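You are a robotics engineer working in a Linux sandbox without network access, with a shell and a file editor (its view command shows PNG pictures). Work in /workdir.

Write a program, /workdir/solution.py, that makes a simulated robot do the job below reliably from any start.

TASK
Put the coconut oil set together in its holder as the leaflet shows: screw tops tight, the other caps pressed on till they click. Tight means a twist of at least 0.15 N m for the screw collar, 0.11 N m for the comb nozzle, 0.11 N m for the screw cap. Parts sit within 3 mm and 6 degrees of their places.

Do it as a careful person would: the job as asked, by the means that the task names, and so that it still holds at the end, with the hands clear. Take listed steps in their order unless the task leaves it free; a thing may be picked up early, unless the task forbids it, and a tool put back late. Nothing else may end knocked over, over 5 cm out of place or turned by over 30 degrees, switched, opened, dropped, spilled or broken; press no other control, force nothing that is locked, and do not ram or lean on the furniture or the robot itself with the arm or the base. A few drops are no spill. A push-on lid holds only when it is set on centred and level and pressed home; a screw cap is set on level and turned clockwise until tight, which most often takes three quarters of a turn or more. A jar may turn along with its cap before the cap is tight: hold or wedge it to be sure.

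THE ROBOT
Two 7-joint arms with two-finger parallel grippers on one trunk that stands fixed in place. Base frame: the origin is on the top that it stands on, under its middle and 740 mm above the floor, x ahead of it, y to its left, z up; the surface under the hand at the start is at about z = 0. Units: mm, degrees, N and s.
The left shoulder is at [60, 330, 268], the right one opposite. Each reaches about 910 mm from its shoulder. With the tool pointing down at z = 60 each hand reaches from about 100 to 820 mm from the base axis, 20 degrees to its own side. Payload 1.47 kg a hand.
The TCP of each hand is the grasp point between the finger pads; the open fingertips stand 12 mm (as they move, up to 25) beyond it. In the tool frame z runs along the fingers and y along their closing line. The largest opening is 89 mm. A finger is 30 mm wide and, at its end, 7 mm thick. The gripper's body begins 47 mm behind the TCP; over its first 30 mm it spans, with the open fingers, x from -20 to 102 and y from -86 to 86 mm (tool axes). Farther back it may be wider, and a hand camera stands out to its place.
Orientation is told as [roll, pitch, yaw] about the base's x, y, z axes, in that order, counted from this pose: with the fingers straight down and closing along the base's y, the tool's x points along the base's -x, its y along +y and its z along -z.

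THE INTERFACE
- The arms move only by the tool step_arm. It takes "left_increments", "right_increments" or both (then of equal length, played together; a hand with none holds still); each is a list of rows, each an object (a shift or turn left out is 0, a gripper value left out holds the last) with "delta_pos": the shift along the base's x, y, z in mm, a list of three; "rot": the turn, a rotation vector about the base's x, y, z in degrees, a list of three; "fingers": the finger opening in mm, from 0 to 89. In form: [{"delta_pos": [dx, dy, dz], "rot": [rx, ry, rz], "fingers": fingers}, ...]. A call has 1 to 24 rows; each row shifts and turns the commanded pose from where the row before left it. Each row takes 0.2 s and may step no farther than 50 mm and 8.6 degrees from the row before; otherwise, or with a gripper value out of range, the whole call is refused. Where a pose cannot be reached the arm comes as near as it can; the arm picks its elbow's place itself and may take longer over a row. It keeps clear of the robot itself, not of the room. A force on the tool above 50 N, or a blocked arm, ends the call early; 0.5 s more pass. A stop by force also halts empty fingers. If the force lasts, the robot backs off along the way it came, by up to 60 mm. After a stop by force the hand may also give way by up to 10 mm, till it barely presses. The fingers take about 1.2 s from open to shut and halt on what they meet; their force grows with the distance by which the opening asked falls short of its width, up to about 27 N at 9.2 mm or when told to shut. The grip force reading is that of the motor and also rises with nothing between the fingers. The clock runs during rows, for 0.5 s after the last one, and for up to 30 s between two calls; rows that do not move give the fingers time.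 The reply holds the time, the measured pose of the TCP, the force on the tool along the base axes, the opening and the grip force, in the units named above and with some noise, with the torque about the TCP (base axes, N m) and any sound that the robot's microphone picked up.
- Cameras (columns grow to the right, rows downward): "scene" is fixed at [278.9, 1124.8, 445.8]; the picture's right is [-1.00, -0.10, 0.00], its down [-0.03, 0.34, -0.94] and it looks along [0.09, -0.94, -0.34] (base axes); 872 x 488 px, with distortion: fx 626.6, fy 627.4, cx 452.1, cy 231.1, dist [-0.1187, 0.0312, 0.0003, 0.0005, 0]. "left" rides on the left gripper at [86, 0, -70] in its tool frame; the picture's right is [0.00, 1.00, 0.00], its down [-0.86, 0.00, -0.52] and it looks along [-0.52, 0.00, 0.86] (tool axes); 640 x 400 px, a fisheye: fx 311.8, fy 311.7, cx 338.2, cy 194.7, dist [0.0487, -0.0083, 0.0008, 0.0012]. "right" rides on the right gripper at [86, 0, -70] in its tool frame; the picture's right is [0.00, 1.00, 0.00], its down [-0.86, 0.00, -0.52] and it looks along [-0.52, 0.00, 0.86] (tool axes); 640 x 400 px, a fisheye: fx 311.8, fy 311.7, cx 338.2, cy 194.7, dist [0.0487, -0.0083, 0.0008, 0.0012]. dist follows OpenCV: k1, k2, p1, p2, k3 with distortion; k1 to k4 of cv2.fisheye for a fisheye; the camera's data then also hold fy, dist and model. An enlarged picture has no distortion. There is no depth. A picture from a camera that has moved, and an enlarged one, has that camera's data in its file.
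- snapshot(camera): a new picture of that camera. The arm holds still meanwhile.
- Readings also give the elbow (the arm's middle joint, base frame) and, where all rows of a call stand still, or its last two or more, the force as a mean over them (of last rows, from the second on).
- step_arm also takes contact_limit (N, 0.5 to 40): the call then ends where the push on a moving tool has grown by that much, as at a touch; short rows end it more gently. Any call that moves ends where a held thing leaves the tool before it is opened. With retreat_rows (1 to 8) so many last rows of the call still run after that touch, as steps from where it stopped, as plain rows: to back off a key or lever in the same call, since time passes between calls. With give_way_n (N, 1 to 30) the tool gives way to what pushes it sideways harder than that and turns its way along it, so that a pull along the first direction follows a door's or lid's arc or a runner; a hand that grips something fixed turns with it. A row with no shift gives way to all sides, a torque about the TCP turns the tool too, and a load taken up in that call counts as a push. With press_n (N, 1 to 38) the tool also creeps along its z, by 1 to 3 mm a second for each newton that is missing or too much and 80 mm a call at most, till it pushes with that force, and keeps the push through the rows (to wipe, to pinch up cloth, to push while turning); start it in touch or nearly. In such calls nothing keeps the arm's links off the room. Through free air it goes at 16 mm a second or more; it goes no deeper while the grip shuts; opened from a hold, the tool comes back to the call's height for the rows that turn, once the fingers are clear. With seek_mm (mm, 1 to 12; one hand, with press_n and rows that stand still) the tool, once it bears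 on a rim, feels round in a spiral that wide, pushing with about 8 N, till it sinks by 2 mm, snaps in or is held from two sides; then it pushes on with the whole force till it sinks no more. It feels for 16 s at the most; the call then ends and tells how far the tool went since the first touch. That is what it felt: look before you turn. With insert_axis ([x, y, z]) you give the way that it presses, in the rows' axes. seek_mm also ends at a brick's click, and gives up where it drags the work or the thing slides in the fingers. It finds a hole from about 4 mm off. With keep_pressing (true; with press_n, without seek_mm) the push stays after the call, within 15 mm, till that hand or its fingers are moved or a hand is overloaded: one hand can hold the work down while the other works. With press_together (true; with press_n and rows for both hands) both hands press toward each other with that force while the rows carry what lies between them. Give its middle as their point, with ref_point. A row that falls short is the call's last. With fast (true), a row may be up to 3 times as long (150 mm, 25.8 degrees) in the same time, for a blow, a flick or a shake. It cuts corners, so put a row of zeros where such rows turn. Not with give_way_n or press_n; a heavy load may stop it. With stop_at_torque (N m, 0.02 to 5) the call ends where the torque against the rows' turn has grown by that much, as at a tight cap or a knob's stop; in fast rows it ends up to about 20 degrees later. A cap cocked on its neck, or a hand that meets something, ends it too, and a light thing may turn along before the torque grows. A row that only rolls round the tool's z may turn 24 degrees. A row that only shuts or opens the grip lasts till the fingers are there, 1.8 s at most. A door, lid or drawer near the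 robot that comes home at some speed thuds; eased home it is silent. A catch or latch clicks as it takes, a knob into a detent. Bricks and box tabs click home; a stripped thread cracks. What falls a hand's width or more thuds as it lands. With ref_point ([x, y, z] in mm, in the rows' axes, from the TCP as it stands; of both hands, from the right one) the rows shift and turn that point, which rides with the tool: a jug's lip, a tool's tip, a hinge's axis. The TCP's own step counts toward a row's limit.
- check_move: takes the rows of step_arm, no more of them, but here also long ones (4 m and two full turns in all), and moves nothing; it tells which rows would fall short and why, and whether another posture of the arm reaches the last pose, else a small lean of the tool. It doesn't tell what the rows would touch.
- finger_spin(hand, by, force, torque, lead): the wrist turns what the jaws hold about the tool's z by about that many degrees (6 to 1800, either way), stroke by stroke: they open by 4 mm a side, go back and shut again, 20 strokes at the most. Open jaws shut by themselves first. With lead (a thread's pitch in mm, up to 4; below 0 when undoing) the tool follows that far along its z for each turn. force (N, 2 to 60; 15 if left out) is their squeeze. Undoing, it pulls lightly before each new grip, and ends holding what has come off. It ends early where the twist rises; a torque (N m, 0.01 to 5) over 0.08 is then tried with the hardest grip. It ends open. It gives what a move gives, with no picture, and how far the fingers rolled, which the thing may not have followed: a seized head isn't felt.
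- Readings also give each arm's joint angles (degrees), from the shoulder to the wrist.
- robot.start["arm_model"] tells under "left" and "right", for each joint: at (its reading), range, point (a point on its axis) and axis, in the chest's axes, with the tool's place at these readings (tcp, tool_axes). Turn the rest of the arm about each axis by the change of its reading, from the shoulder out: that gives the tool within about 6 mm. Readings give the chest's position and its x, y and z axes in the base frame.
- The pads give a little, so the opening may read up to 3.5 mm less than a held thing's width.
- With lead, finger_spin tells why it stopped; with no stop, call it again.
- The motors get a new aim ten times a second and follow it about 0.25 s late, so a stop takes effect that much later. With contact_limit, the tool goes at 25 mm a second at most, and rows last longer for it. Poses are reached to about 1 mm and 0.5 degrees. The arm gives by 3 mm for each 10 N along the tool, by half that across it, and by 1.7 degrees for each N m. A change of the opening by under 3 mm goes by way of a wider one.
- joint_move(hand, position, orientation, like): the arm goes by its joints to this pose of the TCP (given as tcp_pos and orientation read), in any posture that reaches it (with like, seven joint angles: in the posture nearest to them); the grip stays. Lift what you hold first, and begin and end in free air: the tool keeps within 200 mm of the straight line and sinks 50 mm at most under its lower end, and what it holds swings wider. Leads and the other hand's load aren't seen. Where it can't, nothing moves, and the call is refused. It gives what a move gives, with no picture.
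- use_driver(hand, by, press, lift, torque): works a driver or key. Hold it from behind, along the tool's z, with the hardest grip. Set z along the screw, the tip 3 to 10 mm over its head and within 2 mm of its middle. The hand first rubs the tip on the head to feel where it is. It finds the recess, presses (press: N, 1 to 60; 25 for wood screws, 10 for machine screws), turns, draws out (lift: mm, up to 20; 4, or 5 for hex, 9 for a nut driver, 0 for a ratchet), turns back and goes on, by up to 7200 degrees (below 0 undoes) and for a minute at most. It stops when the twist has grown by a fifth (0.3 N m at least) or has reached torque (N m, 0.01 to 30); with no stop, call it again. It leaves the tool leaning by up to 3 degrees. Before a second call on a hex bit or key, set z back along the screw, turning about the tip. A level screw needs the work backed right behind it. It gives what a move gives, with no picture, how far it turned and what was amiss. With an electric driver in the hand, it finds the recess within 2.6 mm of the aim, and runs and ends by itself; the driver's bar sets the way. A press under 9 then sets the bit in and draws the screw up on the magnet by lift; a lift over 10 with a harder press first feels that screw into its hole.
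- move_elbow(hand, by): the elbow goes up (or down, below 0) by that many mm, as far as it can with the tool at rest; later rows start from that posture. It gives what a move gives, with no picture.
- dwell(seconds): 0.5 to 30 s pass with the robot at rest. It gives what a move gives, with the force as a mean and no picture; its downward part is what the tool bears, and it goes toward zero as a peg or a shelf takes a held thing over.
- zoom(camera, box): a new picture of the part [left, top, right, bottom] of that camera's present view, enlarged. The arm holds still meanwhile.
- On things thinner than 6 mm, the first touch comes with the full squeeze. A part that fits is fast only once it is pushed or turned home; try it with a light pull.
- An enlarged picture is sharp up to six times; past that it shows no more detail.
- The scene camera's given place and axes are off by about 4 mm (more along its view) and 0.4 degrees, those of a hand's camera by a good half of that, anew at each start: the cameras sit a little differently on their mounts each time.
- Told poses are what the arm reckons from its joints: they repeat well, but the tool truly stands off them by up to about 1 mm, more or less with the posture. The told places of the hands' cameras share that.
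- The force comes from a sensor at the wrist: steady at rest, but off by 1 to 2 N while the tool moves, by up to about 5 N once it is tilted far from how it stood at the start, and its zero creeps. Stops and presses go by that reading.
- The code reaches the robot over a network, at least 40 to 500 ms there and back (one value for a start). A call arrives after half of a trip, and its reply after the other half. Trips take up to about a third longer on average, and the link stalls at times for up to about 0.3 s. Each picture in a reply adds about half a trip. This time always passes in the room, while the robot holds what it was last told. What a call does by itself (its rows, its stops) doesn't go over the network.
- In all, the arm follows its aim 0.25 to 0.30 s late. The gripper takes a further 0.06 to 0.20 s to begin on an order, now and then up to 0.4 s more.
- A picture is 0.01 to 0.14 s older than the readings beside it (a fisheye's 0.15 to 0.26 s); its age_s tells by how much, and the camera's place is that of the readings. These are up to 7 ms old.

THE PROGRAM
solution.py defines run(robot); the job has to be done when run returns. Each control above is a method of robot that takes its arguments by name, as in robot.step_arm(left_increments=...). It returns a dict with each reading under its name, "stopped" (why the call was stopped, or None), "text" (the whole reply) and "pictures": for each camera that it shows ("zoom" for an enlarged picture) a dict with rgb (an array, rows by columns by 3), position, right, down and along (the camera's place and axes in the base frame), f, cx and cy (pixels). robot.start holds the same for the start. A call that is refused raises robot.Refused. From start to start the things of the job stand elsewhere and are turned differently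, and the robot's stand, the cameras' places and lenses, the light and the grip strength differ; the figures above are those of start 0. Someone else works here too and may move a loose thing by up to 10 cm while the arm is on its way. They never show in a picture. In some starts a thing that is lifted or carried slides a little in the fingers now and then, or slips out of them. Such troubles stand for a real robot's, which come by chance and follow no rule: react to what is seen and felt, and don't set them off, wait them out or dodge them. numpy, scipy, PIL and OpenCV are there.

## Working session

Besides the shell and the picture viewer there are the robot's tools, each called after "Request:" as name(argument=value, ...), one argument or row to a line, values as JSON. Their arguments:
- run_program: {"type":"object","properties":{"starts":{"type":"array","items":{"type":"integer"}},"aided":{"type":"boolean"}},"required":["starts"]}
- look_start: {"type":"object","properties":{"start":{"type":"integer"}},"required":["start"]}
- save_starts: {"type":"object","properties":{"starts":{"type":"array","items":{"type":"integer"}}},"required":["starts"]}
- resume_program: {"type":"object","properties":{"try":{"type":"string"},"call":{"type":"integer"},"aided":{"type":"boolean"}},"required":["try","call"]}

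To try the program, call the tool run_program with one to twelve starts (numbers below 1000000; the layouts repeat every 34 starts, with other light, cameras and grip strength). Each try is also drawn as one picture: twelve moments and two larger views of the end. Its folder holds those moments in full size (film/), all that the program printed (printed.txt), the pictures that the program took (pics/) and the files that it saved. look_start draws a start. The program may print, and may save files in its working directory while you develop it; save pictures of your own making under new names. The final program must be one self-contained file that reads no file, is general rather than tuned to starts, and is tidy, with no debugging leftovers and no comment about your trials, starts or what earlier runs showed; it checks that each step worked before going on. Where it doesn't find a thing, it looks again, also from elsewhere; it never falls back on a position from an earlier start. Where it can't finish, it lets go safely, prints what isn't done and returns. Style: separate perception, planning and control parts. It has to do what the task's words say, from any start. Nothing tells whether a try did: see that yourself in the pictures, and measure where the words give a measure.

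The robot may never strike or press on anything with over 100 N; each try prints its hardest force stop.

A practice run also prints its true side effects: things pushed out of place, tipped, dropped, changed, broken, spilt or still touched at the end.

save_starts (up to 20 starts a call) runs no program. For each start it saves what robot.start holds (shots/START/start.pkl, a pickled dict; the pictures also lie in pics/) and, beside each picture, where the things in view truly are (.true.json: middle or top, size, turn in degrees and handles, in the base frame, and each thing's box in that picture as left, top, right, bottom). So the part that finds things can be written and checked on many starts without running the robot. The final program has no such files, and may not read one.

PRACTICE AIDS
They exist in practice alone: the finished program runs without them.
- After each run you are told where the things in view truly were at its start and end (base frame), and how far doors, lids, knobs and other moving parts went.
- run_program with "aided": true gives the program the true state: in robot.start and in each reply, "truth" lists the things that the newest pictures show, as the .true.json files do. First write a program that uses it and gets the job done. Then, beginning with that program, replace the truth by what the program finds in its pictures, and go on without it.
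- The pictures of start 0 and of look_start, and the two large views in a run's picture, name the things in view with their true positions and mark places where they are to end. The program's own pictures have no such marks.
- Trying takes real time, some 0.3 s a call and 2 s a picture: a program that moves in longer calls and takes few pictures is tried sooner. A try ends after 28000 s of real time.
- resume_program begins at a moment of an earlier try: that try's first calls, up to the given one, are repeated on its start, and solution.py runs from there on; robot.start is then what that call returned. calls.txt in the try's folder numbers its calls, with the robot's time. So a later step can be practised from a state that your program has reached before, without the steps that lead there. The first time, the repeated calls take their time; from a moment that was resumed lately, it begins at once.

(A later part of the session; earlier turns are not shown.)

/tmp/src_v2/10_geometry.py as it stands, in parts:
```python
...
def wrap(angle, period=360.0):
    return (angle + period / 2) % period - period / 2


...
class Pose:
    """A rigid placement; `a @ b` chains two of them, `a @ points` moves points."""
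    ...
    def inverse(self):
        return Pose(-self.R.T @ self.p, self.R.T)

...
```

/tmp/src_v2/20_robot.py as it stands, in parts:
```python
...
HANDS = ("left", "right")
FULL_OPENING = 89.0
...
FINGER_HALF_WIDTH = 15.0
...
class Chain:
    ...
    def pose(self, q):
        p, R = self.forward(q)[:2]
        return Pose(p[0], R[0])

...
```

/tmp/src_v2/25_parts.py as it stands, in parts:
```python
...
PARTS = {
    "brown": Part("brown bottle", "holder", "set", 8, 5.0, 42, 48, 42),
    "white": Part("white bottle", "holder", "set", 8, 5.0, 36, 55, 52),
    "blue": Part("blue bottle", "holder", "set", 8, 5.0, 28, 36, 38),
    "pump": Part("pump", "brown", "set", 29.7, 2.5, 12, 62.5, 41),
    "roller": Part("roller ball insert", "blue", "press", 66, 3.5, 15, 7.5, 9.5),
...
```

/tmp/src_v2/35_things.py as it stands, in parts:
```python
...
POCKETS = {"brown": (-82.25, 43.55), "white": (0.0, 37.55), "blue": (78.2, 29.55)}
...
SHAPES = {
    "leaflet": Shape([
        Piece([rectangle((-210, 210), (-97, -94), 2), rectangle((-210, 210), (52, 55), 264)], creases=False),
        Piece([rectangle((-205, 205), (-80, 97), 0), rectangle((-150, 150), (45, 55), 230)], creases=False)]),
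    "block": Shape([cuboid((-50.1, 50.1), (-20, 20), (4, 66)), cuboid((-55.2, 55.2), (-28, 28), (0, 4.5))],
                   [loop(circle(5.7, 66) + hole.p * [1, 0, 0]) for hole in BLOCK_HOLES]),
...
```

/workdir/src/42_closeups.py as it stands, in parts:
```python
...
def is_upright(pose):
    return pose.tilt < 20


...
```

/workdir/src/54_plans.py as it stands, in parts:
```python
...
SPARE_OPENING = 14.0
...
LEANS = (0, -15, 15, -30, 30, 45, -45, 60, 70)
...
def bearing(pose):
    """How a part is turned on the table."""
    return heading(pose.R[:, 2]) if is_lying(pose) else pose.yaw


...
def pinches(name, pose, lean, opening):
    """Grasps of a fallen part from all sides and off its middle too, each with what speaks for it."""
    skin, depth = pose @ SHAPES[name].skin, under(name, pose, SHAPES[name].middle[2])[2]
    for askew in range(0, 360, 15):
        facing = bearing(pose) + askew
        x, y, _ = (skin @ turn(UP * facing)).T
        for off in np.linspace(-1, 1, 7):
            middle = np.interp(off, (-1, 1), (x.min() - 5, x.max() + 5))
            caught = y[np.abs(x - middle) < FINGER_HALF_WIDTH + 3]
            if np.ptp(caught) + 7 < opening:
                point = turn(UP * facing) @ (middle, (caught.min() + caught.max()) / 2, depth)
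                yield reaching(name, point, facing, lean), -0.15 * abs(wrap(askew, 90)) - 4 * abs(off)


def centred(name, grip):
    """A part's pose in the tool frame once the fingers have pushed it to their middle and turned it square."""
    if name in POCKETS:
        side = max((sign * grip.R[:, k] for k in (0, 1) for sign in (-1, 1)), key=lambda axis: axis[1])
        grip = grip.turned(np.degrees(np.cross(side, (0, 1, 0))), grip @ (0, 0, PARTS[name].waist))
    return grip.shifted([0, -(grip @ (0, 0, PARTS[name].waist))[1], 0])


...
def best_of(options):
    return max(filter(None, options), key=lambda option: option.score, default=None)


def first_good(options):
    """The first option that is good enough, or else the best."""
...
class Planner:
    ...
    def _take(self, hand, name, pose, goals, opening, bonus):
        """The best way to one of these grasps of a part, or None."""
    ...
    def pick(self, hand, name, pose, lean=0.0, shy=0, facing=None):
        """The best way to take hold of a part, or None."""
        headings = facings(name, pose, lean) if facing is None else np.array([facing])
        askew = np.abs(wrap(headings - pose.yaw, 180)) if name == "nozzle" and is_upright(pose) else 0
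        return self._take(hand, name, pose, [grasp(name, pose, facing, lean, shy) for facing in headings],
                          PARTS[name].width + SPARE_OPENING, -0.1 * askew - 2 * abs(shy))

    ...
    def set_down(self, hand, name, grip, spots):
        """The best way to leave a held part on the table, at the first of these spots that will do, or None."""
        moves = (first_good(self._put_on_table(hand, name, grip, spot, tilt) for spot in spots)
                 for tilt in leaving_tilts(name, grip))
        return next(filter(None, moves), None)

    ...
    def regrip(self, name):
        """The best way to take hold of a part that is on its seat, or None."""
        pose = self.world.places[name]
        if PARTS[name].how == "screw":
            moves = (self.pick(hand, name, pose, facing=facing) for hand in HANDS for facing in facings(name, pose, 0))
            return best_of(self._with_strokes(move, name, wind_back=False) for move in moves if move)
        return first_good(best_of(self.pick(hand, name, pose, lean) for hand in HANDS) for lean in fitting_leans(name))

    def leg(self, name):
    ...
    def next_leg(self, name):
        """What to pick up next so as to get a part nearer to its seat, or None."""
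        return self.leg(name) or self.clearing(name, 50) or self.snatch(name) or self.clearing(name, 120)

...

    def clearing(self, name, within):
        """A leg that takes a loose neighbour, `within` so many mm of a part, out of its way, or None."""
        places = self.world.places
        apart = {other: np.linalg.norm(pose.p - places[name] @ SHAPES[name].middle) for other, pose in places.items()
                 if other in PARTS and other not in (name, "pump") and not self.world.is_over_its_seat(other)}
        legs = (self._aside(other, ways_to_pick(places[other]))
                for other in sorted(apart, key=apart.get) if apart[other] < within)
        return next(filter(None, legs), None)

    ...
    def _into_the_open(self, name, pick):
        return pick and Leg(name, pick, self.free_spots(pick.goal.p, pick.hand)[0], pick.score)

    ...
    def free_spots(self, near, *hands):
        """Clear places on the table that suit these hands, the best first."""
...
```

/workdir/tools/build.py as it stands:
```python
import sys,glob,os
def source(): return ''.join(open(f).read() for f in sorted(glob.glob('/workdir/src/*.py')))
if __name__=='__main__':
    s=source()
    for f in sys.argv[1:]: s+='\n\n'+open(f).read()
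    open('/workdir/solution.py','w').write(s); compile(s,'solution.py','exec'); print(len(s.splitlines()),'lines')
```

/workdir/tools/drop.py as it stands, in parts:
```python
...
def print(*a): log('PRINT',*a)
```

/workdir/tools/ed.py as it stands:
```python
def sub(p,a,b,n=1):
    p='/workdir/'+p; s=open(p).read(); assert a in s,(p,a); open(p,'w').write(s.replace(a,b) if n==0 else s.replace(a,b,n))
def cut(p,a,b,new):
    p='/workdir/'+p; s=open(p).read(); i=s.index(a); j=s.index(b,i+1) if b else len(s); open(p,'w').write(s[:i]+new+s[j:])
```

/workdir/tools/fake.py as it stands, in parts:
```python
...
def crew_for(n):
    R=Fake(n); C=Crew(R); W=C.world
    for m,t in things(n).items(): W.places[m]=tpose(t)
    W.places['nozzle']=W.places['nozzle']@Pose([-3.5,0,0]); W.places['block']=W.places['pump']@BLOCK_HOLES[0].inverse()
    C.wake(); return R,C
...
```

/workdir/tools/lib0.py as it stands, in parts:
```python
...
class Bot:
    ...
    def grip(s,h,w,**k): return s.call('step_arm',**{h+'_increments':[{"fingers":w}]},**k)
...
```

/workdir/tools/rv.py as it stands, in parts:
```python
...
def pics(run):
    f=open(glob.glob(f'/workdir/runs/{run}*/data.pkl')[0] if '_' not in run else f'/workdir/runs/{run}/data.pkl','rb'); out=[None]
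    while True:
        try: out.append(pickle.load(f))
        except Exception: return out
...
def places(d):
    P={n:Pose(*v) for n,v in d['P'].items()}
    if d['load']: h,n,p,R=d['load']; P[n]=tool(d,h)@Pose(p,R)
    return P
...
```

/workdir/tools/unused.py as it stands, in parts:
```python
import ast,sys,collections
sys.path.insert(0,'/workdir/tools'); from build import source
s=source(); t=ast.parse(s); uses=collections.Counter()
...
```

View /workdir/view/a.png

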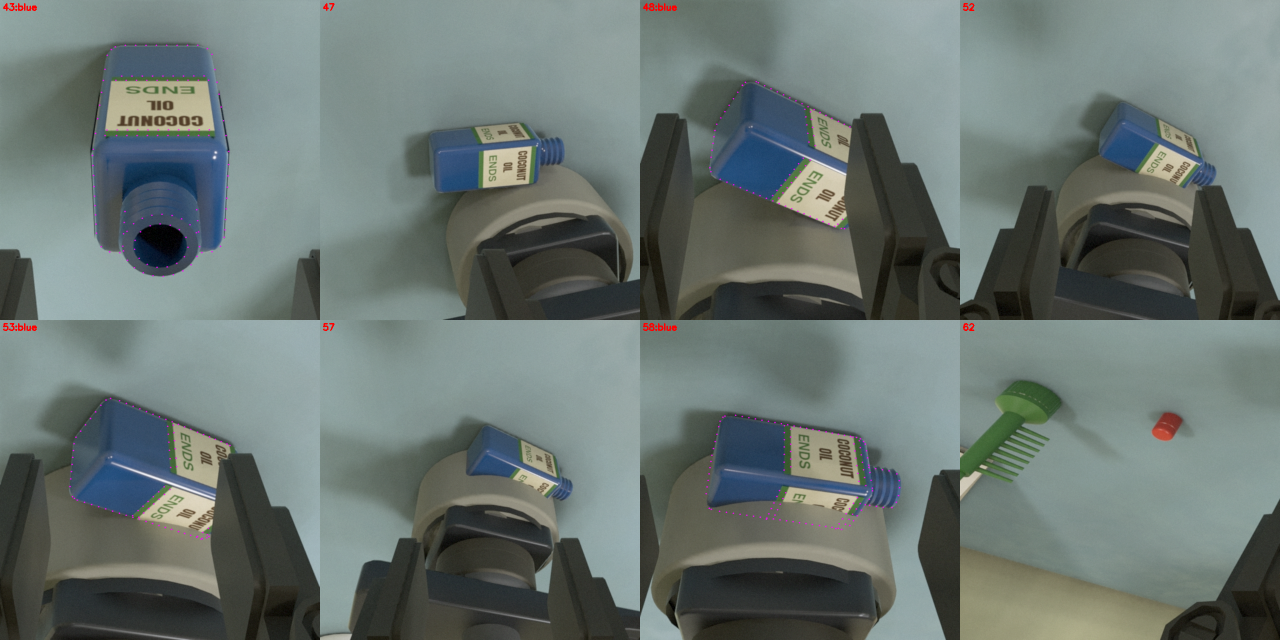

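```bash
cd /workdir && python3 - <<'E'
import sys; sys.path.insert(0,'/workdir/tools')
from ed import *
p='src/54_plans.py'
sub(p,'''    """Grasps of a fallen part from all sides and off its middle too, each with what speaks for it."""''',
'''    """Grasps of a fallen part from all sides, each with what speaks for it; a tapering end would be squeezed out."""''')
sub(p,'''            caught = y[np.abs(x - middle) < FINGER_HALF_WIDTH + 3]
            if np.ptp(caught) + 7 < opening:
''','''            caught = y[np.abs(x - middle) < FINGER_HALF_WIDTH + 3]
            taper = np.ptp([np.ptp(y[np.abs(x - middle - slip) < FINGER_HALF_WIDTH]) for slip in (-4, 4)])
            if np.ptp(caught) + 7 < opening and taper < 6:
''')
sub(p,'''        pose = self.world.places[name]

        def options():
            for lean, spare in itertools.product(LEANS[:5], (1, 2, 3.3)):
                opening = PARTS[name].width + spare * SPARE_OPENING
''','''        pose = self.world.places[name]
        openings = [PARTS[name].width + spare * SPARE_OPENING for spare in (1, 2, 3.3)] + [FULL_OPENING]

        def options():
            for lean, opening in itertools.product(LEANS[:5], openings):
''')
sub(p,'''    if name in POCKETS:
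        side = max(''','''    if abs(grip.R[1, 2]) > 0.7:
        return grip
    if name in POCKETS:
        side = max(''')
sub(p,'''    """A part's pose in the tool frame once the fingers have pushed it to their middle and turned it square."""''',
'''    """A part's pose in the tool frame once fingers on its sides have pushed it to their middle and turned it square."""''')
E
python3 tools/build.py; awk 'length>120{print FILENAME": "FNR}' src/*.py; cat tools/lying.py; cat > /tmp/r67.py <<'E'
import sys; sys.path.insert(0,'/workdir/tools')
from rv import *
from fake import crew_for
import time
np.set_printoptions(precision=0,suppress=True,linewidth=250)
D=pics('040_start67')
R,C=crew_for(33); W,P=C.world,C.planner
for k in (48,53,58):
    d=D[k]; W.places={n:Pose(*p) for n,p in d['P'].items()}; t=time.time()
    L=P.next_leg('blue'); pose=W.places['blue']
    print(pose@SHAPES['blue'].middle, L and (L.name,L.pick.hand,L.pick.goal.p,round(wrap(L.pick.goal.yaw-bearing(pose))),round(L.pick.goal.lean),L.pick.opening,round(L.score,1)),round(time.time()-t,1))
    if L: m=P.set_down(L.pick.hand,L.name,centred(L.name,L.pick.goal.inverse()@pose),[L.spot]); print('   ',m and m.score)
E
python3 /tmp/r67.py
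```

```text
2789 lines
"""offline: every part lying / inverted at random spots (rolled against things if NEAR) -> legs"""
from feas import *
rng=np.random.default_rng(int(sys.argv[1])); NEAR=os.environ.get('NEAR')
for s in map(int,sys.argv[2:]):
    W,P=setup(s); out=[]; t0=time.time()
    for n in PARTS:
        if n not in W.places: W.places[n]=W.seat(n); continue
        a,b=W.places[n].p,W.seat(n).p
        sol=[pc.solid(p,0) for m,p in W.places.items() if m!=n for pc in SHAPES[m].pieces]
        for _ in range(3000):
            spot=a+(b-a)*rng.uniform()+np.r_[rng.normal(0,60 if NEAR else 30,2),0]; spot[2]=0
            att=attitudes(n,resting_tilts(n)); att+=[turn([0,180,0])]*3*(180 in resting_tilts(n))
            pose=resting(n,spot,turn(UP*rng.uniform(0,360))@att[rng.integers(len(att))])
            e=SHAPES[n].edges[::3]; pts=pose@np.linspace(e[:,0],e[:,1],5).reshape(-1,3)
            d=min(min(so.distance(pts).min() for so in sol),min(so.distance(pts).min()+5 for so in P.stand))
            if d>0 and (not NEAR or d<2): break
        W.places[n]=pose; o=n[:3]+('^' if is_inverted(pose) else '')+':'
        for k in range(7):
            L=P.leg(n) or P.clearing(n,50)
            if not L: L=P.snatch(n); o+='S'*bool(L)
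            L=L or P.clearing(n,120)
            if not L:
                pose=W.places[n]; mid=pose@SHAPES[n].middle
                D={m:min(pc.solid(p,0).distance(mid) for pc in SHAPES[m].pieces) for m,p in W.places.items() if m!=n}; D['stand']=min(so.distance(mid) for so in P.stand)
                o+='FAIL['+','.join(f'{m[:4]}{D[m]:.0f}' for m in sorted(D,key=D.get)[:2])+']'; break
            o+=(L.name[:3] if L.name!=n else '')+f'{round(L.pick.goal.lean)}'
            if L.spot is None: break
            grip=L.pick.goal.inverse()@W.places[L.name]; m=first_good(P.set_down(L.pick.hand,L.name,grip,sp) for sp in [L.spot,*P.free_spots(L.pick.goal.p,L.pick.hand)[:5]])
            if not m: o+='NOPUT'; break
            q=m.goal@grip; h=lowest(L.name,q); o+=f'({h:.0f})>' if h>1.5 else '>'
            W.places[L.name]=q.shifted(-UP*h)
        else: o+='LOOP'
        out+=[o]*('FAIL' in o or 'LOOP' in o or 'NOPUT' in o or bool(os.environ.get('V'))); W.places[n]=W.seat(n)
    print(s,*out,f'{time.time()-t0:.0f}s',flush=True)
[ 12. -67.  14.] ('blue', 'left', array([ 41., -78.,  29.]), 150, -15, 56.0, np.float64(4.3)) 1.2
    24.050732120915875
[  2. -59.  14.] ('blue', 'left', array([ 12., -70.,  29.]), 120, -15, 74.19999999999999, np.float64(7.8)) 1.1
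    24.664454559810167
[ -9. -47.  14.] ('blue', 'left', array([-12., -64.,  30.]), 90, -30, 89.0, np.float64(15.8)) 1.5
    23.35480139484836
```

```bash
cd /workdir && python3 - <<'E'
import sys; sys.path.insert(0,'/workdir/tools')
from ed import *
p='src/54_plans.py'
cut(p,'''        def options():
            for lean, opening in itertools.product''','''    def clearing(self''','''        def options(lean):
            for hand, opening in itertools.product(HANDS, openings):
                grasps = list(pinches(name, pose, lean, opening))
                if grasps:
                    goals, bonus = zip(*grasps)
                    yield self._take(hand, name, pose, goals, opening, np.array(bonus))

        picks = () if is_upright(pose) else (best_of(options(lean)) for lean in LEANS[:5])
        return self._into_the_open(name, first_good(picks))

''')
sub(p,"-0.15 * abs(wrap(askew, 90)) - 4 * abs(off)","8 - 0.25 * abs(wrap(askew, 90)) - 6 * abs(off)")
sub(p,'''    """A part's pose in the tool frame once fingers on its sides have pushed it to their middle and turned it square."""''',
'''    """A part's pose in the tool frame once fingers on its sides have centred it and turned it square."""''')
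sub('tools/lying.py',"first_good(P.set_down(L.pick.hand,L.name,grip,sp) for sp in [L.spot,*P.free_spots(L.pick.goal.p,L.pick.hand)[:5]])","P.set_down(L.pick.hand,L.name,grip,[L.spot,*P.free_spots(L.pick.goal.p,L.pick.hand)[:5]])")
sub('tools/lying.py',"grip=L.pick.goal.inverse()@W.places[L.name];","grip=centred(L.name,L.pick.goal.inverse()@W.places[L.name]);")
E
python3 tools/build.py; awk 'length>120{print FILENAME": "FNR}' src/*.py; python3 /tmp/r67.py; export OMP_NUM_THREADS=1 OPENBLAS_NUM_THREADS=1; (NEAR=1 timeout 500 python3 tools/lying.py 5 0 1 2 3 5 6 7 8 9 10 > /tmp/f1.txt 2>&1 & NEAR=1 timeout 500 python3 tools/lying.py 5 23 24 25 26 27 28 29 30 31 32 33 > /tmp/f2.txt 2>&1; wait); cat /tmp/f1.txt /tmp/f2.txt | cut -c1-200
```

```text
2790 lines
[ 12. -67.  14.] ('blue', 'left', array([ 13., -79.,  29.]), 105, -15, 89.0, np.float64(22.2)) 2.1
    23.98017942045783
[  2. -59.  14.] ('blue', 'left', array([  3., -71.,  29.]), 105, -15, 89.0, np.float64(12.4)) 1.7
    23.980179420457837
[ -9. -47.  14.] ('blue', 'left', array([-12., -64.,  30.]), 90, -30, 89.0, np.float64(14.5)) 2.2
    23.35480139484836
0 52s
1 tip^:FAIL[hold7,whit33] 44s
2 49s
3 49s
5 59s
6 tip:FAIL[hold10,leaf11] but:FAIL[hold9,leaf15] 40s
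7 55s
8 45s
9 55s
10 46s
23 58s
24 46s
25 tip:FAIL[hold8,brow27] hoo^:FAIL[hold15,brow36] 52s
26 42s
27 57s
28 56s
29 41s
30 59s
31 52s
```

```bash
cd /workdir && cat tools/drop.py tools/sum.sh; for r in runs/03[1-4]_* runs/036_* runs/038_*; do echo "$r: $(grep -c 'DROP' $r/log.txt) $(tail -1 $r/printed.txt | cut -c1-70)"; done
```

```text
# ---------------------------------------------------------------- drop test
ATTEMPTS=12
_dropped=set(); _travel=Crew.travel; _rng=[None]; _cur=[None]
def _wtravel(self,hand,postures):
    if _rng[0] is None: _rng[0]=np.random.default_rng(int(abs(self.link.robot.start['left_tcp_pos'][0])*1000)); _dropped.update(n for n in PARTS if _rng[0].uniform()>SHARE.get(n,.5))
    if self.load and self.load.hand==hand and self.load.name not in _dropped and _cur[0]==self.load.name:
        n=self.load.name; _dropped.add(n); arm=self.arms[hand]; q=np.atleast_2d(postures)[0]; f=_rng[0].uniform(-.3,.7)
        if f>0 and self.planner.room(hand,np.linspace(arm.q,q,8),self.solids(other_hand(hand)))>20:
            r=self._route(hand,q)
            if r: arm.joints(arm.q+f*(r[0]-arm.q))
        arm.play([{'fingers':PARTS[n].width+9.,'delta_pos':[*_rng[0].uniform(-12,12,2),0]},{'delta_pos':[*_rng[0].uniform(-12,12,2),0]},{}]); arm.fingers(0)
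        log('PRINT DROP',n,arm.pose.p); raise Trouble('dropped')
    return _travel(self,hand,postures)
Crew.travel=_wtravel
SHARE={'brown':.2,'white':.2,'blue':.3,'pump':.6}
def run(robot):
    job=Job(robot); job.look_round(); done={'holder'}
    for n,p in PARTS.items():
        if p.onto in done and (n!='cap' or 'roller' in done) and (n not in('collar','hood') or 'pump' in done) and (n!='button' or 'collar' in done):
            _cur[0]=n
            try: job.put_on(n); done.add(n)
            except DeadEnd as e:
                print('DEADEND',e)
                with contextlib.suppress(Trouble):
                    if job.crew.load: job._unload()
    _print('MISSING',set(PARTS)-done)
run=_wrap_run(run)
def print(*a): log('PRINT',*a)
#!/bin/bash
awk '/^[0-9]+ /{n=$1} /TRUTH|PRINT|REFUSED|END|thud|crack|STOP|Trace/&&!/_lower|roll</{print n": "$0}' /workdir/runs/$1/log.txt | sed -E 's/ o\[[^]]*\]//; s/ +/ /g; s/\[ /[/g; s/ \]/]/g' | cut -c1-${W:-170}
runs/031_start23:    back ok7 ok3 ok1 ok4
runs/032_start30:    back ok2 ok5 ok8 ok3
runs/033_start23: 8 MISSING {'tip'}
runs/033_start24: 4 MISSING {'button'}
runs/033_start26: 4 MISSING set()
runs/033_start28: 3 MISSING set()
runs/033_start29: 3 MISSING set()
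runs/033_start30: 8 MISSING {'tip'}
runs/033_start31: 4 MISSING set()
runs/033_start32: 5 MISSING set()
runs/034_start13: 2 MISSING {'collar', 'hood', 'brown', 'pump', 'cap', 'button'}
runs/034_start2: 8 MISSING {'roller', 'cap'}
runs/034_start23: 8 MISSING set()
runs/034_start24: 4 MISSING set()
runs/034_start27: 4 MISSING set()
runs/034_start30: 8 MISSING {'cap'}
runs/034_start33: 4 MISSING {'cap'}
runs/034_start9: 2 MISSING {'hood', 'collar', 'button'}
runs/036_start35: 0 The set is put together.
runs/036_start40: 0 The set is put together.
runs/036_start41: 0 The set is put together.
runs/036_start43: 0 The set is put together.
runs/036_start44: 0 The set is put together.
runs/036_start45: 0 The set is put together.
runs/036_start46: 0 The set is put together.
runs/036_start47: 0 The set is put together.
runs/038_start45:  hard [314.  427.3 143.3] [0.1, -0.3, -141.4] [-0.5, 0.0, 0.9] True Nongrep: runs/031_start23/log.txt: No such file or directory
grep: runs/032_start30/log.txt: No such file or directory
grep: runs/038_start45/log.txt: No such file or directory
```

```bash
cd /workdir && python3 tools/build.py tools/dbg.py tools/drop.py
```

```text
2904 lines
```

Request:
run_program(
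  starts=[68,69,71,73,74,75,76,78],
  aided=true,
)

```text
start 68: the program ran to its end; ended at 1182 s after 609 calls; force stops 0; side effects: none; picture: runs/041_start68/film.png
truly, at the start (base frame, mm): marble bottle holder middle [350.0, 353.0, 16.0], turned -78.0 degrees; brown square bottle middle [632.0, 436.0, 44.0], turned -8.0 degrees; white square bottle middle [549.0, 400.0, 49.0], turned -24.0 degrees; blue square bottle middle [715.0, 381.0, 36.0], turned -52.0 degrees; pump middle [231.0, 40.0, 50.0], turned -135.0 degrees; screw collar middle [479.0, 229.0, 10.0], turned 60.0 degrees; pump button middle [82.0, -117.0, 8.0], turned -97.0 degrees; pump hood middle [174.0, -106.0, 17.0], turned -167.0 degrees; comb nozzle middle [239.0, 120.0, 36.0], turned -149.0 degrees; tip cap middle [523.0, 298.0, 8.0], turned 78.0 degrees; roller ball insert middle [456.0, 84.0, 10.0], turned -85.0 degrees; screw cap middle [328.0, 186.0, 15.0], turned 116.0 degrees; leaflet middle [528.0, -46.0, 133.0], turned -132.0 degrees
truly, at the end (base frame, mm): marble bottle holder middle [350.0, 353.0, 16.0], turned -78.0 degrees; brown square bottle middle [334.0, 433.0, 52.0], turned 11.0 degrees; white square bottle middle [351.0, 353.0, 57.0], turned -79.0 degrees; blue square bottle middle [367.0, 276.0, 44.0], turned -168.0 degrees; screw collar middle [334.0, 433.0, 95.0], turned -138.0 degrees; pump hood middle [334.0, 433.0, 117.0], turned -40.0 degrees; comb nozzle middle [347.0, 354.0, 131.0], turned 172.0 degrees; tip cap middle [351.0, 353.0, 165.0], turned 86.0 degrees; roller ball insert middle [367.0, 276.0, 84.0], turned -22.0 degrees; screw cap middle [492.0, 493.0, 15.0], turned 176.0 degrees; leaflet middle [531.0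, -50.0, 133.0], turned -133.0 degrees
MISSING {'cap'}

start 69: the program ran to its end; ended at 1438 s after 729 calls; force stops 6, the hardest at 50 N; side effects: none; picture: runs/041_start69/film.png
truly, at the start (base frame, mm): marble bottle holder middle [332.0, 265.0, 16.0], turned -132.0 degrees; brown square bottle middle [239.0, 327.0, 44.0], turned -131.0 degrees; white square bottle middle [438.0, 474.0, 49.0], turned -132.0 degrees; blue square bottle middle [435.0, 210.0, 36.0], turned 42.0 degrees; pump middle [231.0, 40.0, 50.0], turned -135.0 degrees; screw collar middle [339.0, -52.0, 10.0], turned -80.0 degrees; pump button middle [363.0, 52.0, 8.0], turned 126.0 degrees; pump hood middle [53.0, 138.0, 17.0], turned -73.0 degrees; comb nozzle middle [572.0, 382.0, 36.0], turned 86.0 degrees; tip cap middle [375.0, 153.0, 8.0], turned 160.0 degrees; roller ball insert middle [175.0, 181.0, 10.0], turned 73.0 degrees; screw cap middle [328.0, 112.0, 15.0], turned -77.0 degrees; leaflet middle [645.0, 92.0, 133.0], turned -135.0 degrees
truly, at the end (base frame, mm): marble bottle holder middle [330.0, 266.0, 16.0], turned -133.0 degrees; brown square bottle middle [385.0, 327.0, 52.0], turned -133.0 degrees; white square bottle middle [330.0, 266.0, 57.0], turned -133.0 degrees; blue square bottle middle [276.0, 209.0, 44.0], turned 46.0 degrees; pump middle [386.0, 327.0, 79.0], turned 29.0 degrees; screw collar middle [385.0, 327.0, 95.0], turned 105.0 degrees; pump button middle [386.0, 327.0, 122.0], turned -113.0 degrees; pump hood middle [385.0, 327.0, 117.0], turned -102.0 degrees; comb nozzle middle [328.0, 270.0, 131.0], turned 122.0 degrees; tip cap middle [330.0, 266.0, 165.0], turned -37.0 degrees; screw cap middle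 [276.0, 209.0, 83.0], turned 99.0 degrees; leaflet middle [645.0, 92.0, 133.0], turned -135.0 degrees
MISSING set()

start 71: the program ran to its end; ended at 1100 s after 565 calls; force stops 0; side effects: none; picture: runs/041_start71/film.png
truly, at the start (base frame, mm): marble bottle holder middle [396.0, 195.0, 16.0], turned 44.0 degrees; brown square bottle middle [522.0, 394.0, 44.0], turned 59.0 degrees; white square bottle middle [760.0, 304.0, 49.0], turned 124.0 degrees; blue square bottle middle [617.0, 332.0, 36.0], turned -79.0 degrees; pump middle [231.0, 40.0, 50.0], turned -135.0 degrees; screw collar middle [134.0, 89.0, 10.0], turned 107.0 degrees; pump button middle [92.0, -34.0, 8.0], turned -6.0 degrees; pump hood middle [253.0, 219.0, 17.0], turned 84.0 degrees; comb nozzle middle [328.0, 442.0, 36.0], turned -58.0 degrees; tip cap middle [524.0, 183.0, 8.0], turned 56.0 degrees; roller ball insert middle [380.0, 58.0, 10.0], turned -105.0 degrees; screw cap middle [109.0, 24.0, 15.0], turned 73.0 degrees; leaflet middle [556.0, -9.0, 133.0], turned -137.0 degrees
truly, at the end (base frame, mm): marble bottle holder middle [396.0, 195.0, 16.0], turned 44.0 degrees; brown square bottle middle [336.0, 138.0, 52.0], turned 43.0 degrees; white square bottle middle [396.0, 194.0, 57.0], turned 133.0 degrees; blue square bottle middle [452.0, 249.0, 44.0], turned -48.0 degrees; screw collar middle [336.0, 138.0, 95.0], turned -162.0 degrees; pump hood middle [336.0, 138.0, 117.0], turned 0.0 degrees; comb nozzle middle [399.0, 196.0, 131.0], turned 28.0 degrees; tip cap middle [396.0, 194.0, 165.0], turned -14.0 degrees; screw cap middle [452.0, 249.0, 83.0], turned -150.0 degrees; leaflet middle [556.0, -9.0, 133.0], turned -137.0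 degrees
MISSING set()

start 73: the program ran to its end; ended at 832 s after 428 calls; force stops 0; side effects: none; picture: runs/041_start73/film.png
truly, at the start (base frame, mm): marble bottle holder middle [403.0, 246.0, 16.0], turned -45.0 degrees; brown square bottle middle [278.0, 162.0, 44.0], turned -105.0 degrees; white square bottle middle [417.0, 431.0, 49.0], turned 153.0 degrees; blue square bottle middle [519.0, 284.0, 36.0], turned 68.0 degrees; pump middle [231.0, 40.0, 50.0], turned -135.0 degrees; screw collar middle [122.0, 46.0, 10.0], turned 83.0 degrees; pump button middle [272.0, -81.0, 8.0], turned 38.0 degrees; pump hood middle [159.0, 271.0, 17.0], turned 42.0 degrees; comb nozzle middle [267.0, 371.0, 36.0], turned -79.0 degrees; tip cap middle [409.0, 359.0, 8.0], turned -164.0 degrees; roller ball insert middle [288.0, 15.0, 10.0], turned -84.0 degrees; screw cap middle [245.0, 106.0, 15.0], turned -122.0 degrees; leaflet middle [547.0, 15.0, 133.0], turned -131.0 degrees
truly, at the end (base frame, mm): marble bottle holder middle [403.0, 246.0, 16.0], turned -45.0 degrees; brown square bottle middle [345.0, 304.0, 52.0], turned -135.0 degrees; white square bottle middle [403.0, 246.0, 57.0], turned 135.0 degrees; blue square bottle middle [458.0, 191.0, 44.0], turned 44.0 degrees; pump middle [345.0, 304.0, 79.0], turned 145.0 degrees; screw collar middle [345.0, 304.0, 95.0], turned -125.0 degrees; pump button middle [345.0, 304.0, 122.0], turned 91.0 degrees; pump hood middle [345.0, 304.0, 117.0], turned -161.0 degrees; comb nozzle middle [405.0, 243.0, 131.0], turned -59.0 degrees; tip cap middle [403.0, 246.0, 165.0], turned 90.0 degrees; screw cap middle [458.0, 191.0, 83.0], turned -5.0 degrees; leaflet middle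 [547.0, 15.0, 133.0], turned -131.0 degrees
MISSING set()

start 74: the program ran to its end; ended at 928 s after 509 calls; force stops 0; side effects: none; picture: runs/041_start74/film.png
truly, at the start (base frame, mm): marble bottle holder middle [517.0, -197.0, 16.0], turned -56.0 degrees; brown square bottle middle [317.0, -375.0, 44.0], turned -122.0 degrees; white square bottle middle [278.0, -200.0, 49.0], turned -146.0 degrees; blue square bottle middle [227.0, -52.0, 36.0], turned 79.0 degrees; pump middle [526.0, -335.0, 50.0], turned -45.0 degrees; screw collar middle [245.0, -483.0, 10.0], turned -40.0 degrees; pump button middle [374.0, -354.0, 8.0], turned -59.0 degrees; pump hood middle [500.0, -512.0, 17.0], turned 80.0 degrees; comb nozzle middle [148.0, -267.0, 36.0], turned -147.0 degrees; tip cap middle [260.0, 42.0, 8.0], turned -80.0 degrees; roller ball insert middle [183.0, -232.0, 10.0], turned -88.0 degrees; screw cap middle [246.0, -321.0, 15.0], turned -12.0 degrees; leaflet middle [594.0, -19.0, 133.0], turned -44.0 degrees
truly, at the end (base frame, mm): marble bottle holder middle [517.0, -197.0, 16.0], turned -56.0 degrees; brown square bottle middle [471.0, -129.0, 52.0], turned -56.0 degrees; white square bottle middle [517.0, -198.0, 57.0], turned -56.0 degrees; blue square bottle middle [561.0, -262.0, 44.0], turned -58.0 degrees; pump middle [470.0, -129.0, 79.0], turned -40.0 degrees; screw collar middle [471.0, -129.0, 95.0], turned 158.0 degrees; pump button middle [470.0, -129.0, 122.0], turned -56.0 degrees; pump hood middle [471.0, -129.0, 117.0], turned 91.0 degrees; comb nozzle middle [517.0, -201.0, 131.0], turned -95.0 degrees; tip cap middle [517.0, -198.0, 165.0], turned -117.0 degrees; screw cap middle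 [561.0, -262.0, 83.0], turned 88.0 degrees; leaflet middle [594.0, -19.0, 133.0], turned -44.0 degrees
MISSING set()

start 75: the program ran to its end; ended at 1861 s after 977 calls; force stops 3, the hardest at 50 N; side effects: oil tip on the floor; picture: runs/041_start75/film.png
truly, at the start (base frame, mm): marble bottle holder middle [314.0, 294.0, 16.0], turned 133.0 degrees; brown square bottle middle [450.0, 139.0, 44.0], turned -173.0 degrees; white square bottle middle [722.0, 401.0, 49.0], turned 115.0 degrees; blue square bottle middle [326.0, 451.0, 36.0], turned -60.0 degrees; pump middle [231.0, 40.0, 50.0], turned -135.0 degrees; screw collar middle [-20.0, 96.0, 10.0], turned -171.0 degrees; pump button middle [370.0, 102.0, 8.0], turned 137.0 degrees; pump hood middle [302.0, 150.0, 17.0], turned 164.0 degrees; comb nozzle middle [540.0, 254.0, 36.0], turned 129.0 degrees; tip cap middle [496.0, 197.0, 8.0], turned -85.0 degrees; roller ball insert middle [239.0, 167.0, 10.0], turned 137.0 degrees; screw cap middle [183.0, 201.0, 15.0], turned 37.0 degrees; leaflet middle [621.0, 81.0, 133.0], turned -137.0 degrees
truly, at the end (base frame, mm): marble bottle holder middle [314.0, 295.0, 16.0], turned 133.0 degrees; brown square bottle middle [369.0, 235.0, 52.0], turned 133.0 degrees; white square bottle middle [314.0, 294.0, 57.0], turned 43.0 degrees; blue square bottle middle [260.0, 351.0, 44.0], turned -138.0 degrees; screw collar middle [369.0, 235.0, 95.0], turned 134.0 degrees; pump button middle [369.0, 235.0, 122.0], turned -102.0 degrees; pump hood middle [369.0, 235.0, 117.0], turned 162.0 degrees; comb nozzle middle [311.0, 297.0, 131.0], turned 145.0 degrees; screw cap middle [260.0, 351.0, 83.0], turned 178.0 degrees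; leaflet middle [621.0, 81.0, 133.0], turned -137.0 degrees
MISSING {'tip'}

start 76: the program ran to its end; ended at 2269 s after 901 calls; force stops 0; side effects: none; picture: runs/041_start76/film.png
truly, at the start (base frame, mm): marble bottle holder middle [376.0, 136.0, 16.0], turned -43.0 degrees; brown square bottle middle [455.0, 251.0, 44.0], turned 75.0 degrees; white square bottle middle [350.0, 319.0, 49.0], turned 145.0 degrees; blue square bottle middle [451.0, 380.0, 36.0], turned 92.0 degrees; pump middle [231.0, 40.0, 50.0], turned -135.0 degrees; screw collar middle [216.0, 137.0, 10.0], turned 117.0 degrees; pump button middle [108.0, 156.0, 8.0], turned 166.0 degrees; pump hood middle [181.0, -78.0, 17.0], turned -43.0 degrees; comb nozzle middle [219.0, 401.0, 36.0], turned -123.0 degrees; tip cap middle [308.0, 352.0, 8.0], turned 132.0 degrees; roller ball insert middle [434.0, 177.0, 10.0], turned -72.0 degrees; screw cap middle [326.0, 2.0, 15.0], turned -101.0 degrees; leaflet middle [572.0, -6.0, 133.0], turned -135.0 degrees
truly, at the end (base frame, mm): marble bottle holder middle [376.0, 136.0, 16.0], turned -43.0 degrees; brown square bottle middle [365.0, 284.0, 21.0], turned 78.0 degrees; white square bottle middle [376.0, 136.0, 57.0], turned 46.0 degrees; blue square bottle middle [433.0, 82.0, 44.0], turned 45.0 degrees; pump middle [231.0, 40.0, 50.0], turned -135.0 degrees; screw collar middle [216.0, 137.0, 10.0], turned 117.0 degrees; pump button middle [108.0, 156.0, 8.0], turned 166.0 degrees; pump hood middle [181.0, -78.0, 17.0], turned -43.0 degrees; comb nozzle middle [379.0, 133.0, 131.0], turned -46.0 degrees; tip cap middle [376.0, 136.0, 165.0], turned 101.0 degrees; screw cap middle [433.0,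 82.0, 83.0], turned 59.0 degrees; leaflet middle [572.0, -6.0, 133.0], turned -135.0 degrees
MISSING {'collar', 'brown', 'button', 'hood', 'pump'}

start 78: the program ran to its end; ended at 724 s after 431 calls; force stops 0; side effects: none; picture: runs/041_start78/film.png
truly, at the start (base frame, mm): marble bottle holder middle [317.0, 382.0, 16.0], turned 99.0 degrees; brown square bottle middle [541.0, 335.0, 44.0], turned -138.0 degrees; white square bottle middle [750.0, 299.0, 49.0], turned -131.0 degrees; blue square bottle middle [495.0, 418.0, 36.0], turned 106.0 degrees; pump middle [231.0, 40.0, 50.0], turned -135.0 degrees; screw collar middle [285.0, 109.0, 10.0], turned -143.0 degrees; pump button middle [193.0, 113.0, 8.0], turned 88.0 degrees; pump hood middle [322.0, -59.0, 17.0], turned -39.0 degrees; comb nozzle middle [326.0, 154.0, 36.0], turned -12.0 degrees; tip cap middle [438.0, 235.0, 8.0], turned 8.0 degrees; roller ball insert middle [232.0, 209.0, 10.0], turned -46.0 degrees; screw cap middle [149.0, 90.0, 15.0], turned 87.0 degrees; leaflet middle [553.0, 81.0, 133.0], turned -146.0 degrees
truly, at the end (base frame, mm): marble bottle holder middle [317.0, 382.0, 16.0], turned 99.0 degrees; brown square bottle middle [330.0, 301.0, 52.0], turned -172.0 degrees; white square bottle middle [317.0, 382.0, 57.0], turned -82.0 degrees; blue square bottle middle [305.0, 459.0, 44.0], turned -173.0 degrees; screw collar middle [330.0, 301.0, 95.0], turned -7.0 degrees; pump button middle [330.0, 301.0, 122.0], turned 106.0 degrees; pump hood middle [330.0, 301.0, 117.0], turned -39.0 degrees; comb nozzle middle [314.0, 384.0, 131.0], turned 154.0 degrees; tip cap middle [317.0, 382.0, 165.0], turned 42.0 degrees; screw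 cap middle [305.0, 459.0, 83.0], turned -106.0 degrees; leaflet middle [553.0, 81.0, 133.0], turned -146.0 degrees
MISSING set()
```

```bash
cd /workdir; for s in 68 69 71 73 74 75 76 78; do echo "== $s"; W=150 tools/sum.sh 041_start$s | grep -v "TRUTH\|REFUSED\|: dropped\|HEARD thud$\|HEARD thud, " | sed 's/PRINT //' | uniq -f1 -c | sed -E 's/^ +//' | awk '{printf "%s | ", $0} END{print ""}' | cut -c1-1900; done
```

```text
== 68
1 91: DROP pump [320.4 139.6 213.8] | 1 138: DROP roller [452.9 121.1 156.7] | 4 151: roller ball insert: the fingers did not get it | 1 213: roller ball insert: it stands otherwise than it seemed from afar | 1 273: DROP cap [338.2 240.7 159.3] | 1 338: screw cap: it came down on a rim | 9 349: screw cap: it is the other way round | 1 413: DEADEND the screw cap does not get home | 1 466: DROP nozzle [256. 133.7 152.6] | 1 609: END calls 609 pics 113 cpu 130 real 1259 MB 272 | 
== 69
1 72: DROP white [443.1 462.9 201.3] | 1 139: DROP pump [339.5 150.3 214.2] | 1 176: pump: it is not where it was | 1 241: pump: it came down on a rim | 1 425: tip cap: it is not where it was | 1 444: 444 855s step_ r bear<_release<set_down p[341.5 -134.5 28.9] F[-7.5 -4.1 17.3] Mz 0.13 w 13.0 STOP stopped in row 1 (right hand): the force on th | 1 445: 445 857s step_ r fingers<_release<set_down p[336. -130.5 29.1] F[-30.8 -10.5 63.3] Mz -0.11 w 27.7 STOP stopped in row 1 (right hand): the force  | 1 446: 446 859s step_ r _hovering<__exit__<set_down p[333.1 -128.9 29.2] F[-0.3 1. -1.2] Mz 0.02 w 11.5 STOP stopped in row 1 (right hand): the force on | 1 447: 447 861s step_ r _hovering<__exit__<set_down p[327.9 -125.2 29.3] F[-24.2 -8.1 55.3] Mz -0.23 w 11.5 STOP stopped in row 1 (right hand): the forc | 1 448: 448 865s step_ r fingers<take<_advance p[322.4 -121.5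 29.3] F[-4.6 -5. 13.8] Mz 0.12 w 27.4 STOP stopped in row 1 (right hand): the force on the  | 1 452: tip cap: it is not where it was | 1 477: tip cap: it stands otherwise than it seemed from afar | 1 491: 491 963s joint r _hop<joints<joints p[314.7 76.3 180.] F[1.9 -0.8 -2.] Mz 0.23 w 0.0 dq 6 HEARD thud STOP stopped (right hand): the held thing le | 2 491: tip cap: it slipped out of the fingers | 1 628: DROP button [344.7 68.1 149.7] | 1 699: pump hood: it has slid in the fingers | 1 725: END calls 725 pics 174 cpu 187 real 1678 MB 287 | 
== 71
1 109: DROP roller [442.9 183.3 169.4] | 2 122: roller ball insert: it is not where it was | 1 163: roller ball insert: no arm can get at it | 1 324: DROP nozzle [323.7 451.5 150.1] | 1 465: DROP hood [262.4 235.4 159.] | 1 509: 509 982s joint r _hop<joints<_reach p[415.5 -124.5 377.9] F[-0.2 0. 0.] Mz 0.00 w 38.2 dq 1 STOP stopped (left hand): the held thing left the too | 1 509: pump hood: it slipped out of the fingers | 1 565: END calls 565 pics 123 cpu 141 real 1317 MB 270 | 
== 73
1 92: DROP pump [250.7 44.1 210.1] | 1 315: DROP tip [421.9 307.1 189.3] | 1 365: DROP button [266.9 -92.5 150.2] | 1 428: END calls 428 pics 76 cpu 65 real 973 MB 272 | 
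== 74
1 57: DROP white [364.7 -191.4 224.1] | 1 81: white bottle: the right hand fell short of its aim | 1 170: DROP roller [173. -239.5 154.1] | 1 419: DROP hood [548.8 -373.8 195.9] | 1 505: END calls 505 pics 135 cpu 202 real 1190 MB 273 | 
== 75
1 100: blue bottle: it slipped out of the fingers | 1 132: DROP pump [299.5 109.8 213.5] | 1 198: DROP roller [258.5 222.2 165.5] | 1 218: 218 373s step_ r bear<_release<set_down p[347.8 -134.5 30.7] F[-10.6 1.9 17.4] Mz 0.14 w 14.4 STOP stopped in row 1 (right hand): the force on th | 1 219: 219 374s step_ r fingers<_release<set_down p[345.6 -132.3 29.1] F[-48.1 -20.6 118.9] Mz -0.01 w 25.2 STOP stopped in row 1 (right hand): the forc | 1 298: screw collar: the right hand fell short of its aim | 1 317: DROP collar [-137.8 154.1 152.5] | 1 344: screw collar: it is not where it was | 1 508: DROP nozzle [533. 241.1 154.1] | 1 614: DROP tip [401.8 391.6 211.8] | 1 627: 627 1160s joint l _hop<joints<_reach p[438.4 525.3 202.8] F[0.2 -0.1 0.1] Mz 0.01 w 0.0 dq 6 HEARD thud STOP stopped (left hand): the held thing  | 1 627: tip cap: it slipped out of the fingers | 1 884: DEADEND the tip cap is not to be found | 1 894: DROP button [388.2 183.5 172.8] | 1 971: END calls 971 pics 324 cpu 532 real 2356 MB 279 | 
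== 76
1 49: DROP brown [449.7 244. 193.2] | 1 61: 61 77s step_ l _hovering<__exit__<take p[455. 252.8 193.8] F[0.3 0.3 -0.1] Mz 0.00 w 0.0 STOP stopped in row 6 (left hand): the held thing left th | 1 63: brown bottle: it slipped out of the fingers | 4 147: the right arm finds no way | 1 200: brown bottle: it is not where it was | 1 285: the right arm finds no way | 9 391: brown bottle: it is not where it was | 1 653: DEADEND the brown bottle does not get home | 1 658: white bottle: it is not where it was | 1 709: DROP roller [431.3 160.2 154.7] | 1 869: DROP tip [324.6 322.5 162.7] | 1 879: 879 2234s step_ l line<_grip<take p[323.4 331.1 43.4] F[-0.1 -0.1 -0.7] Mz 0.02 w 26.7 STOP stopped in row 4 (left hand): the force on the tool c | 1 880: tip cap: the left arm was stopped on its way | 1 900: END calls 900 pics 526 cpu 1424 real 3159 MB 277 | 
== 78
1 86: DROP pump [228.5 40. 209.5] | 1 120: DROP roller [227.2 228.2 154.3] | 1 151: roller ball insert: it is not where it was | 1 335: DROP tip [396.6 306.2 192.7] | 1 369: DROP button [301.7 245.1 173.4] | 1 405: DROP hood [326.3 -68.6 163.2] | 1 430: END calls 430 pics 87 cpu 61 real 836 MB 271 | 
```

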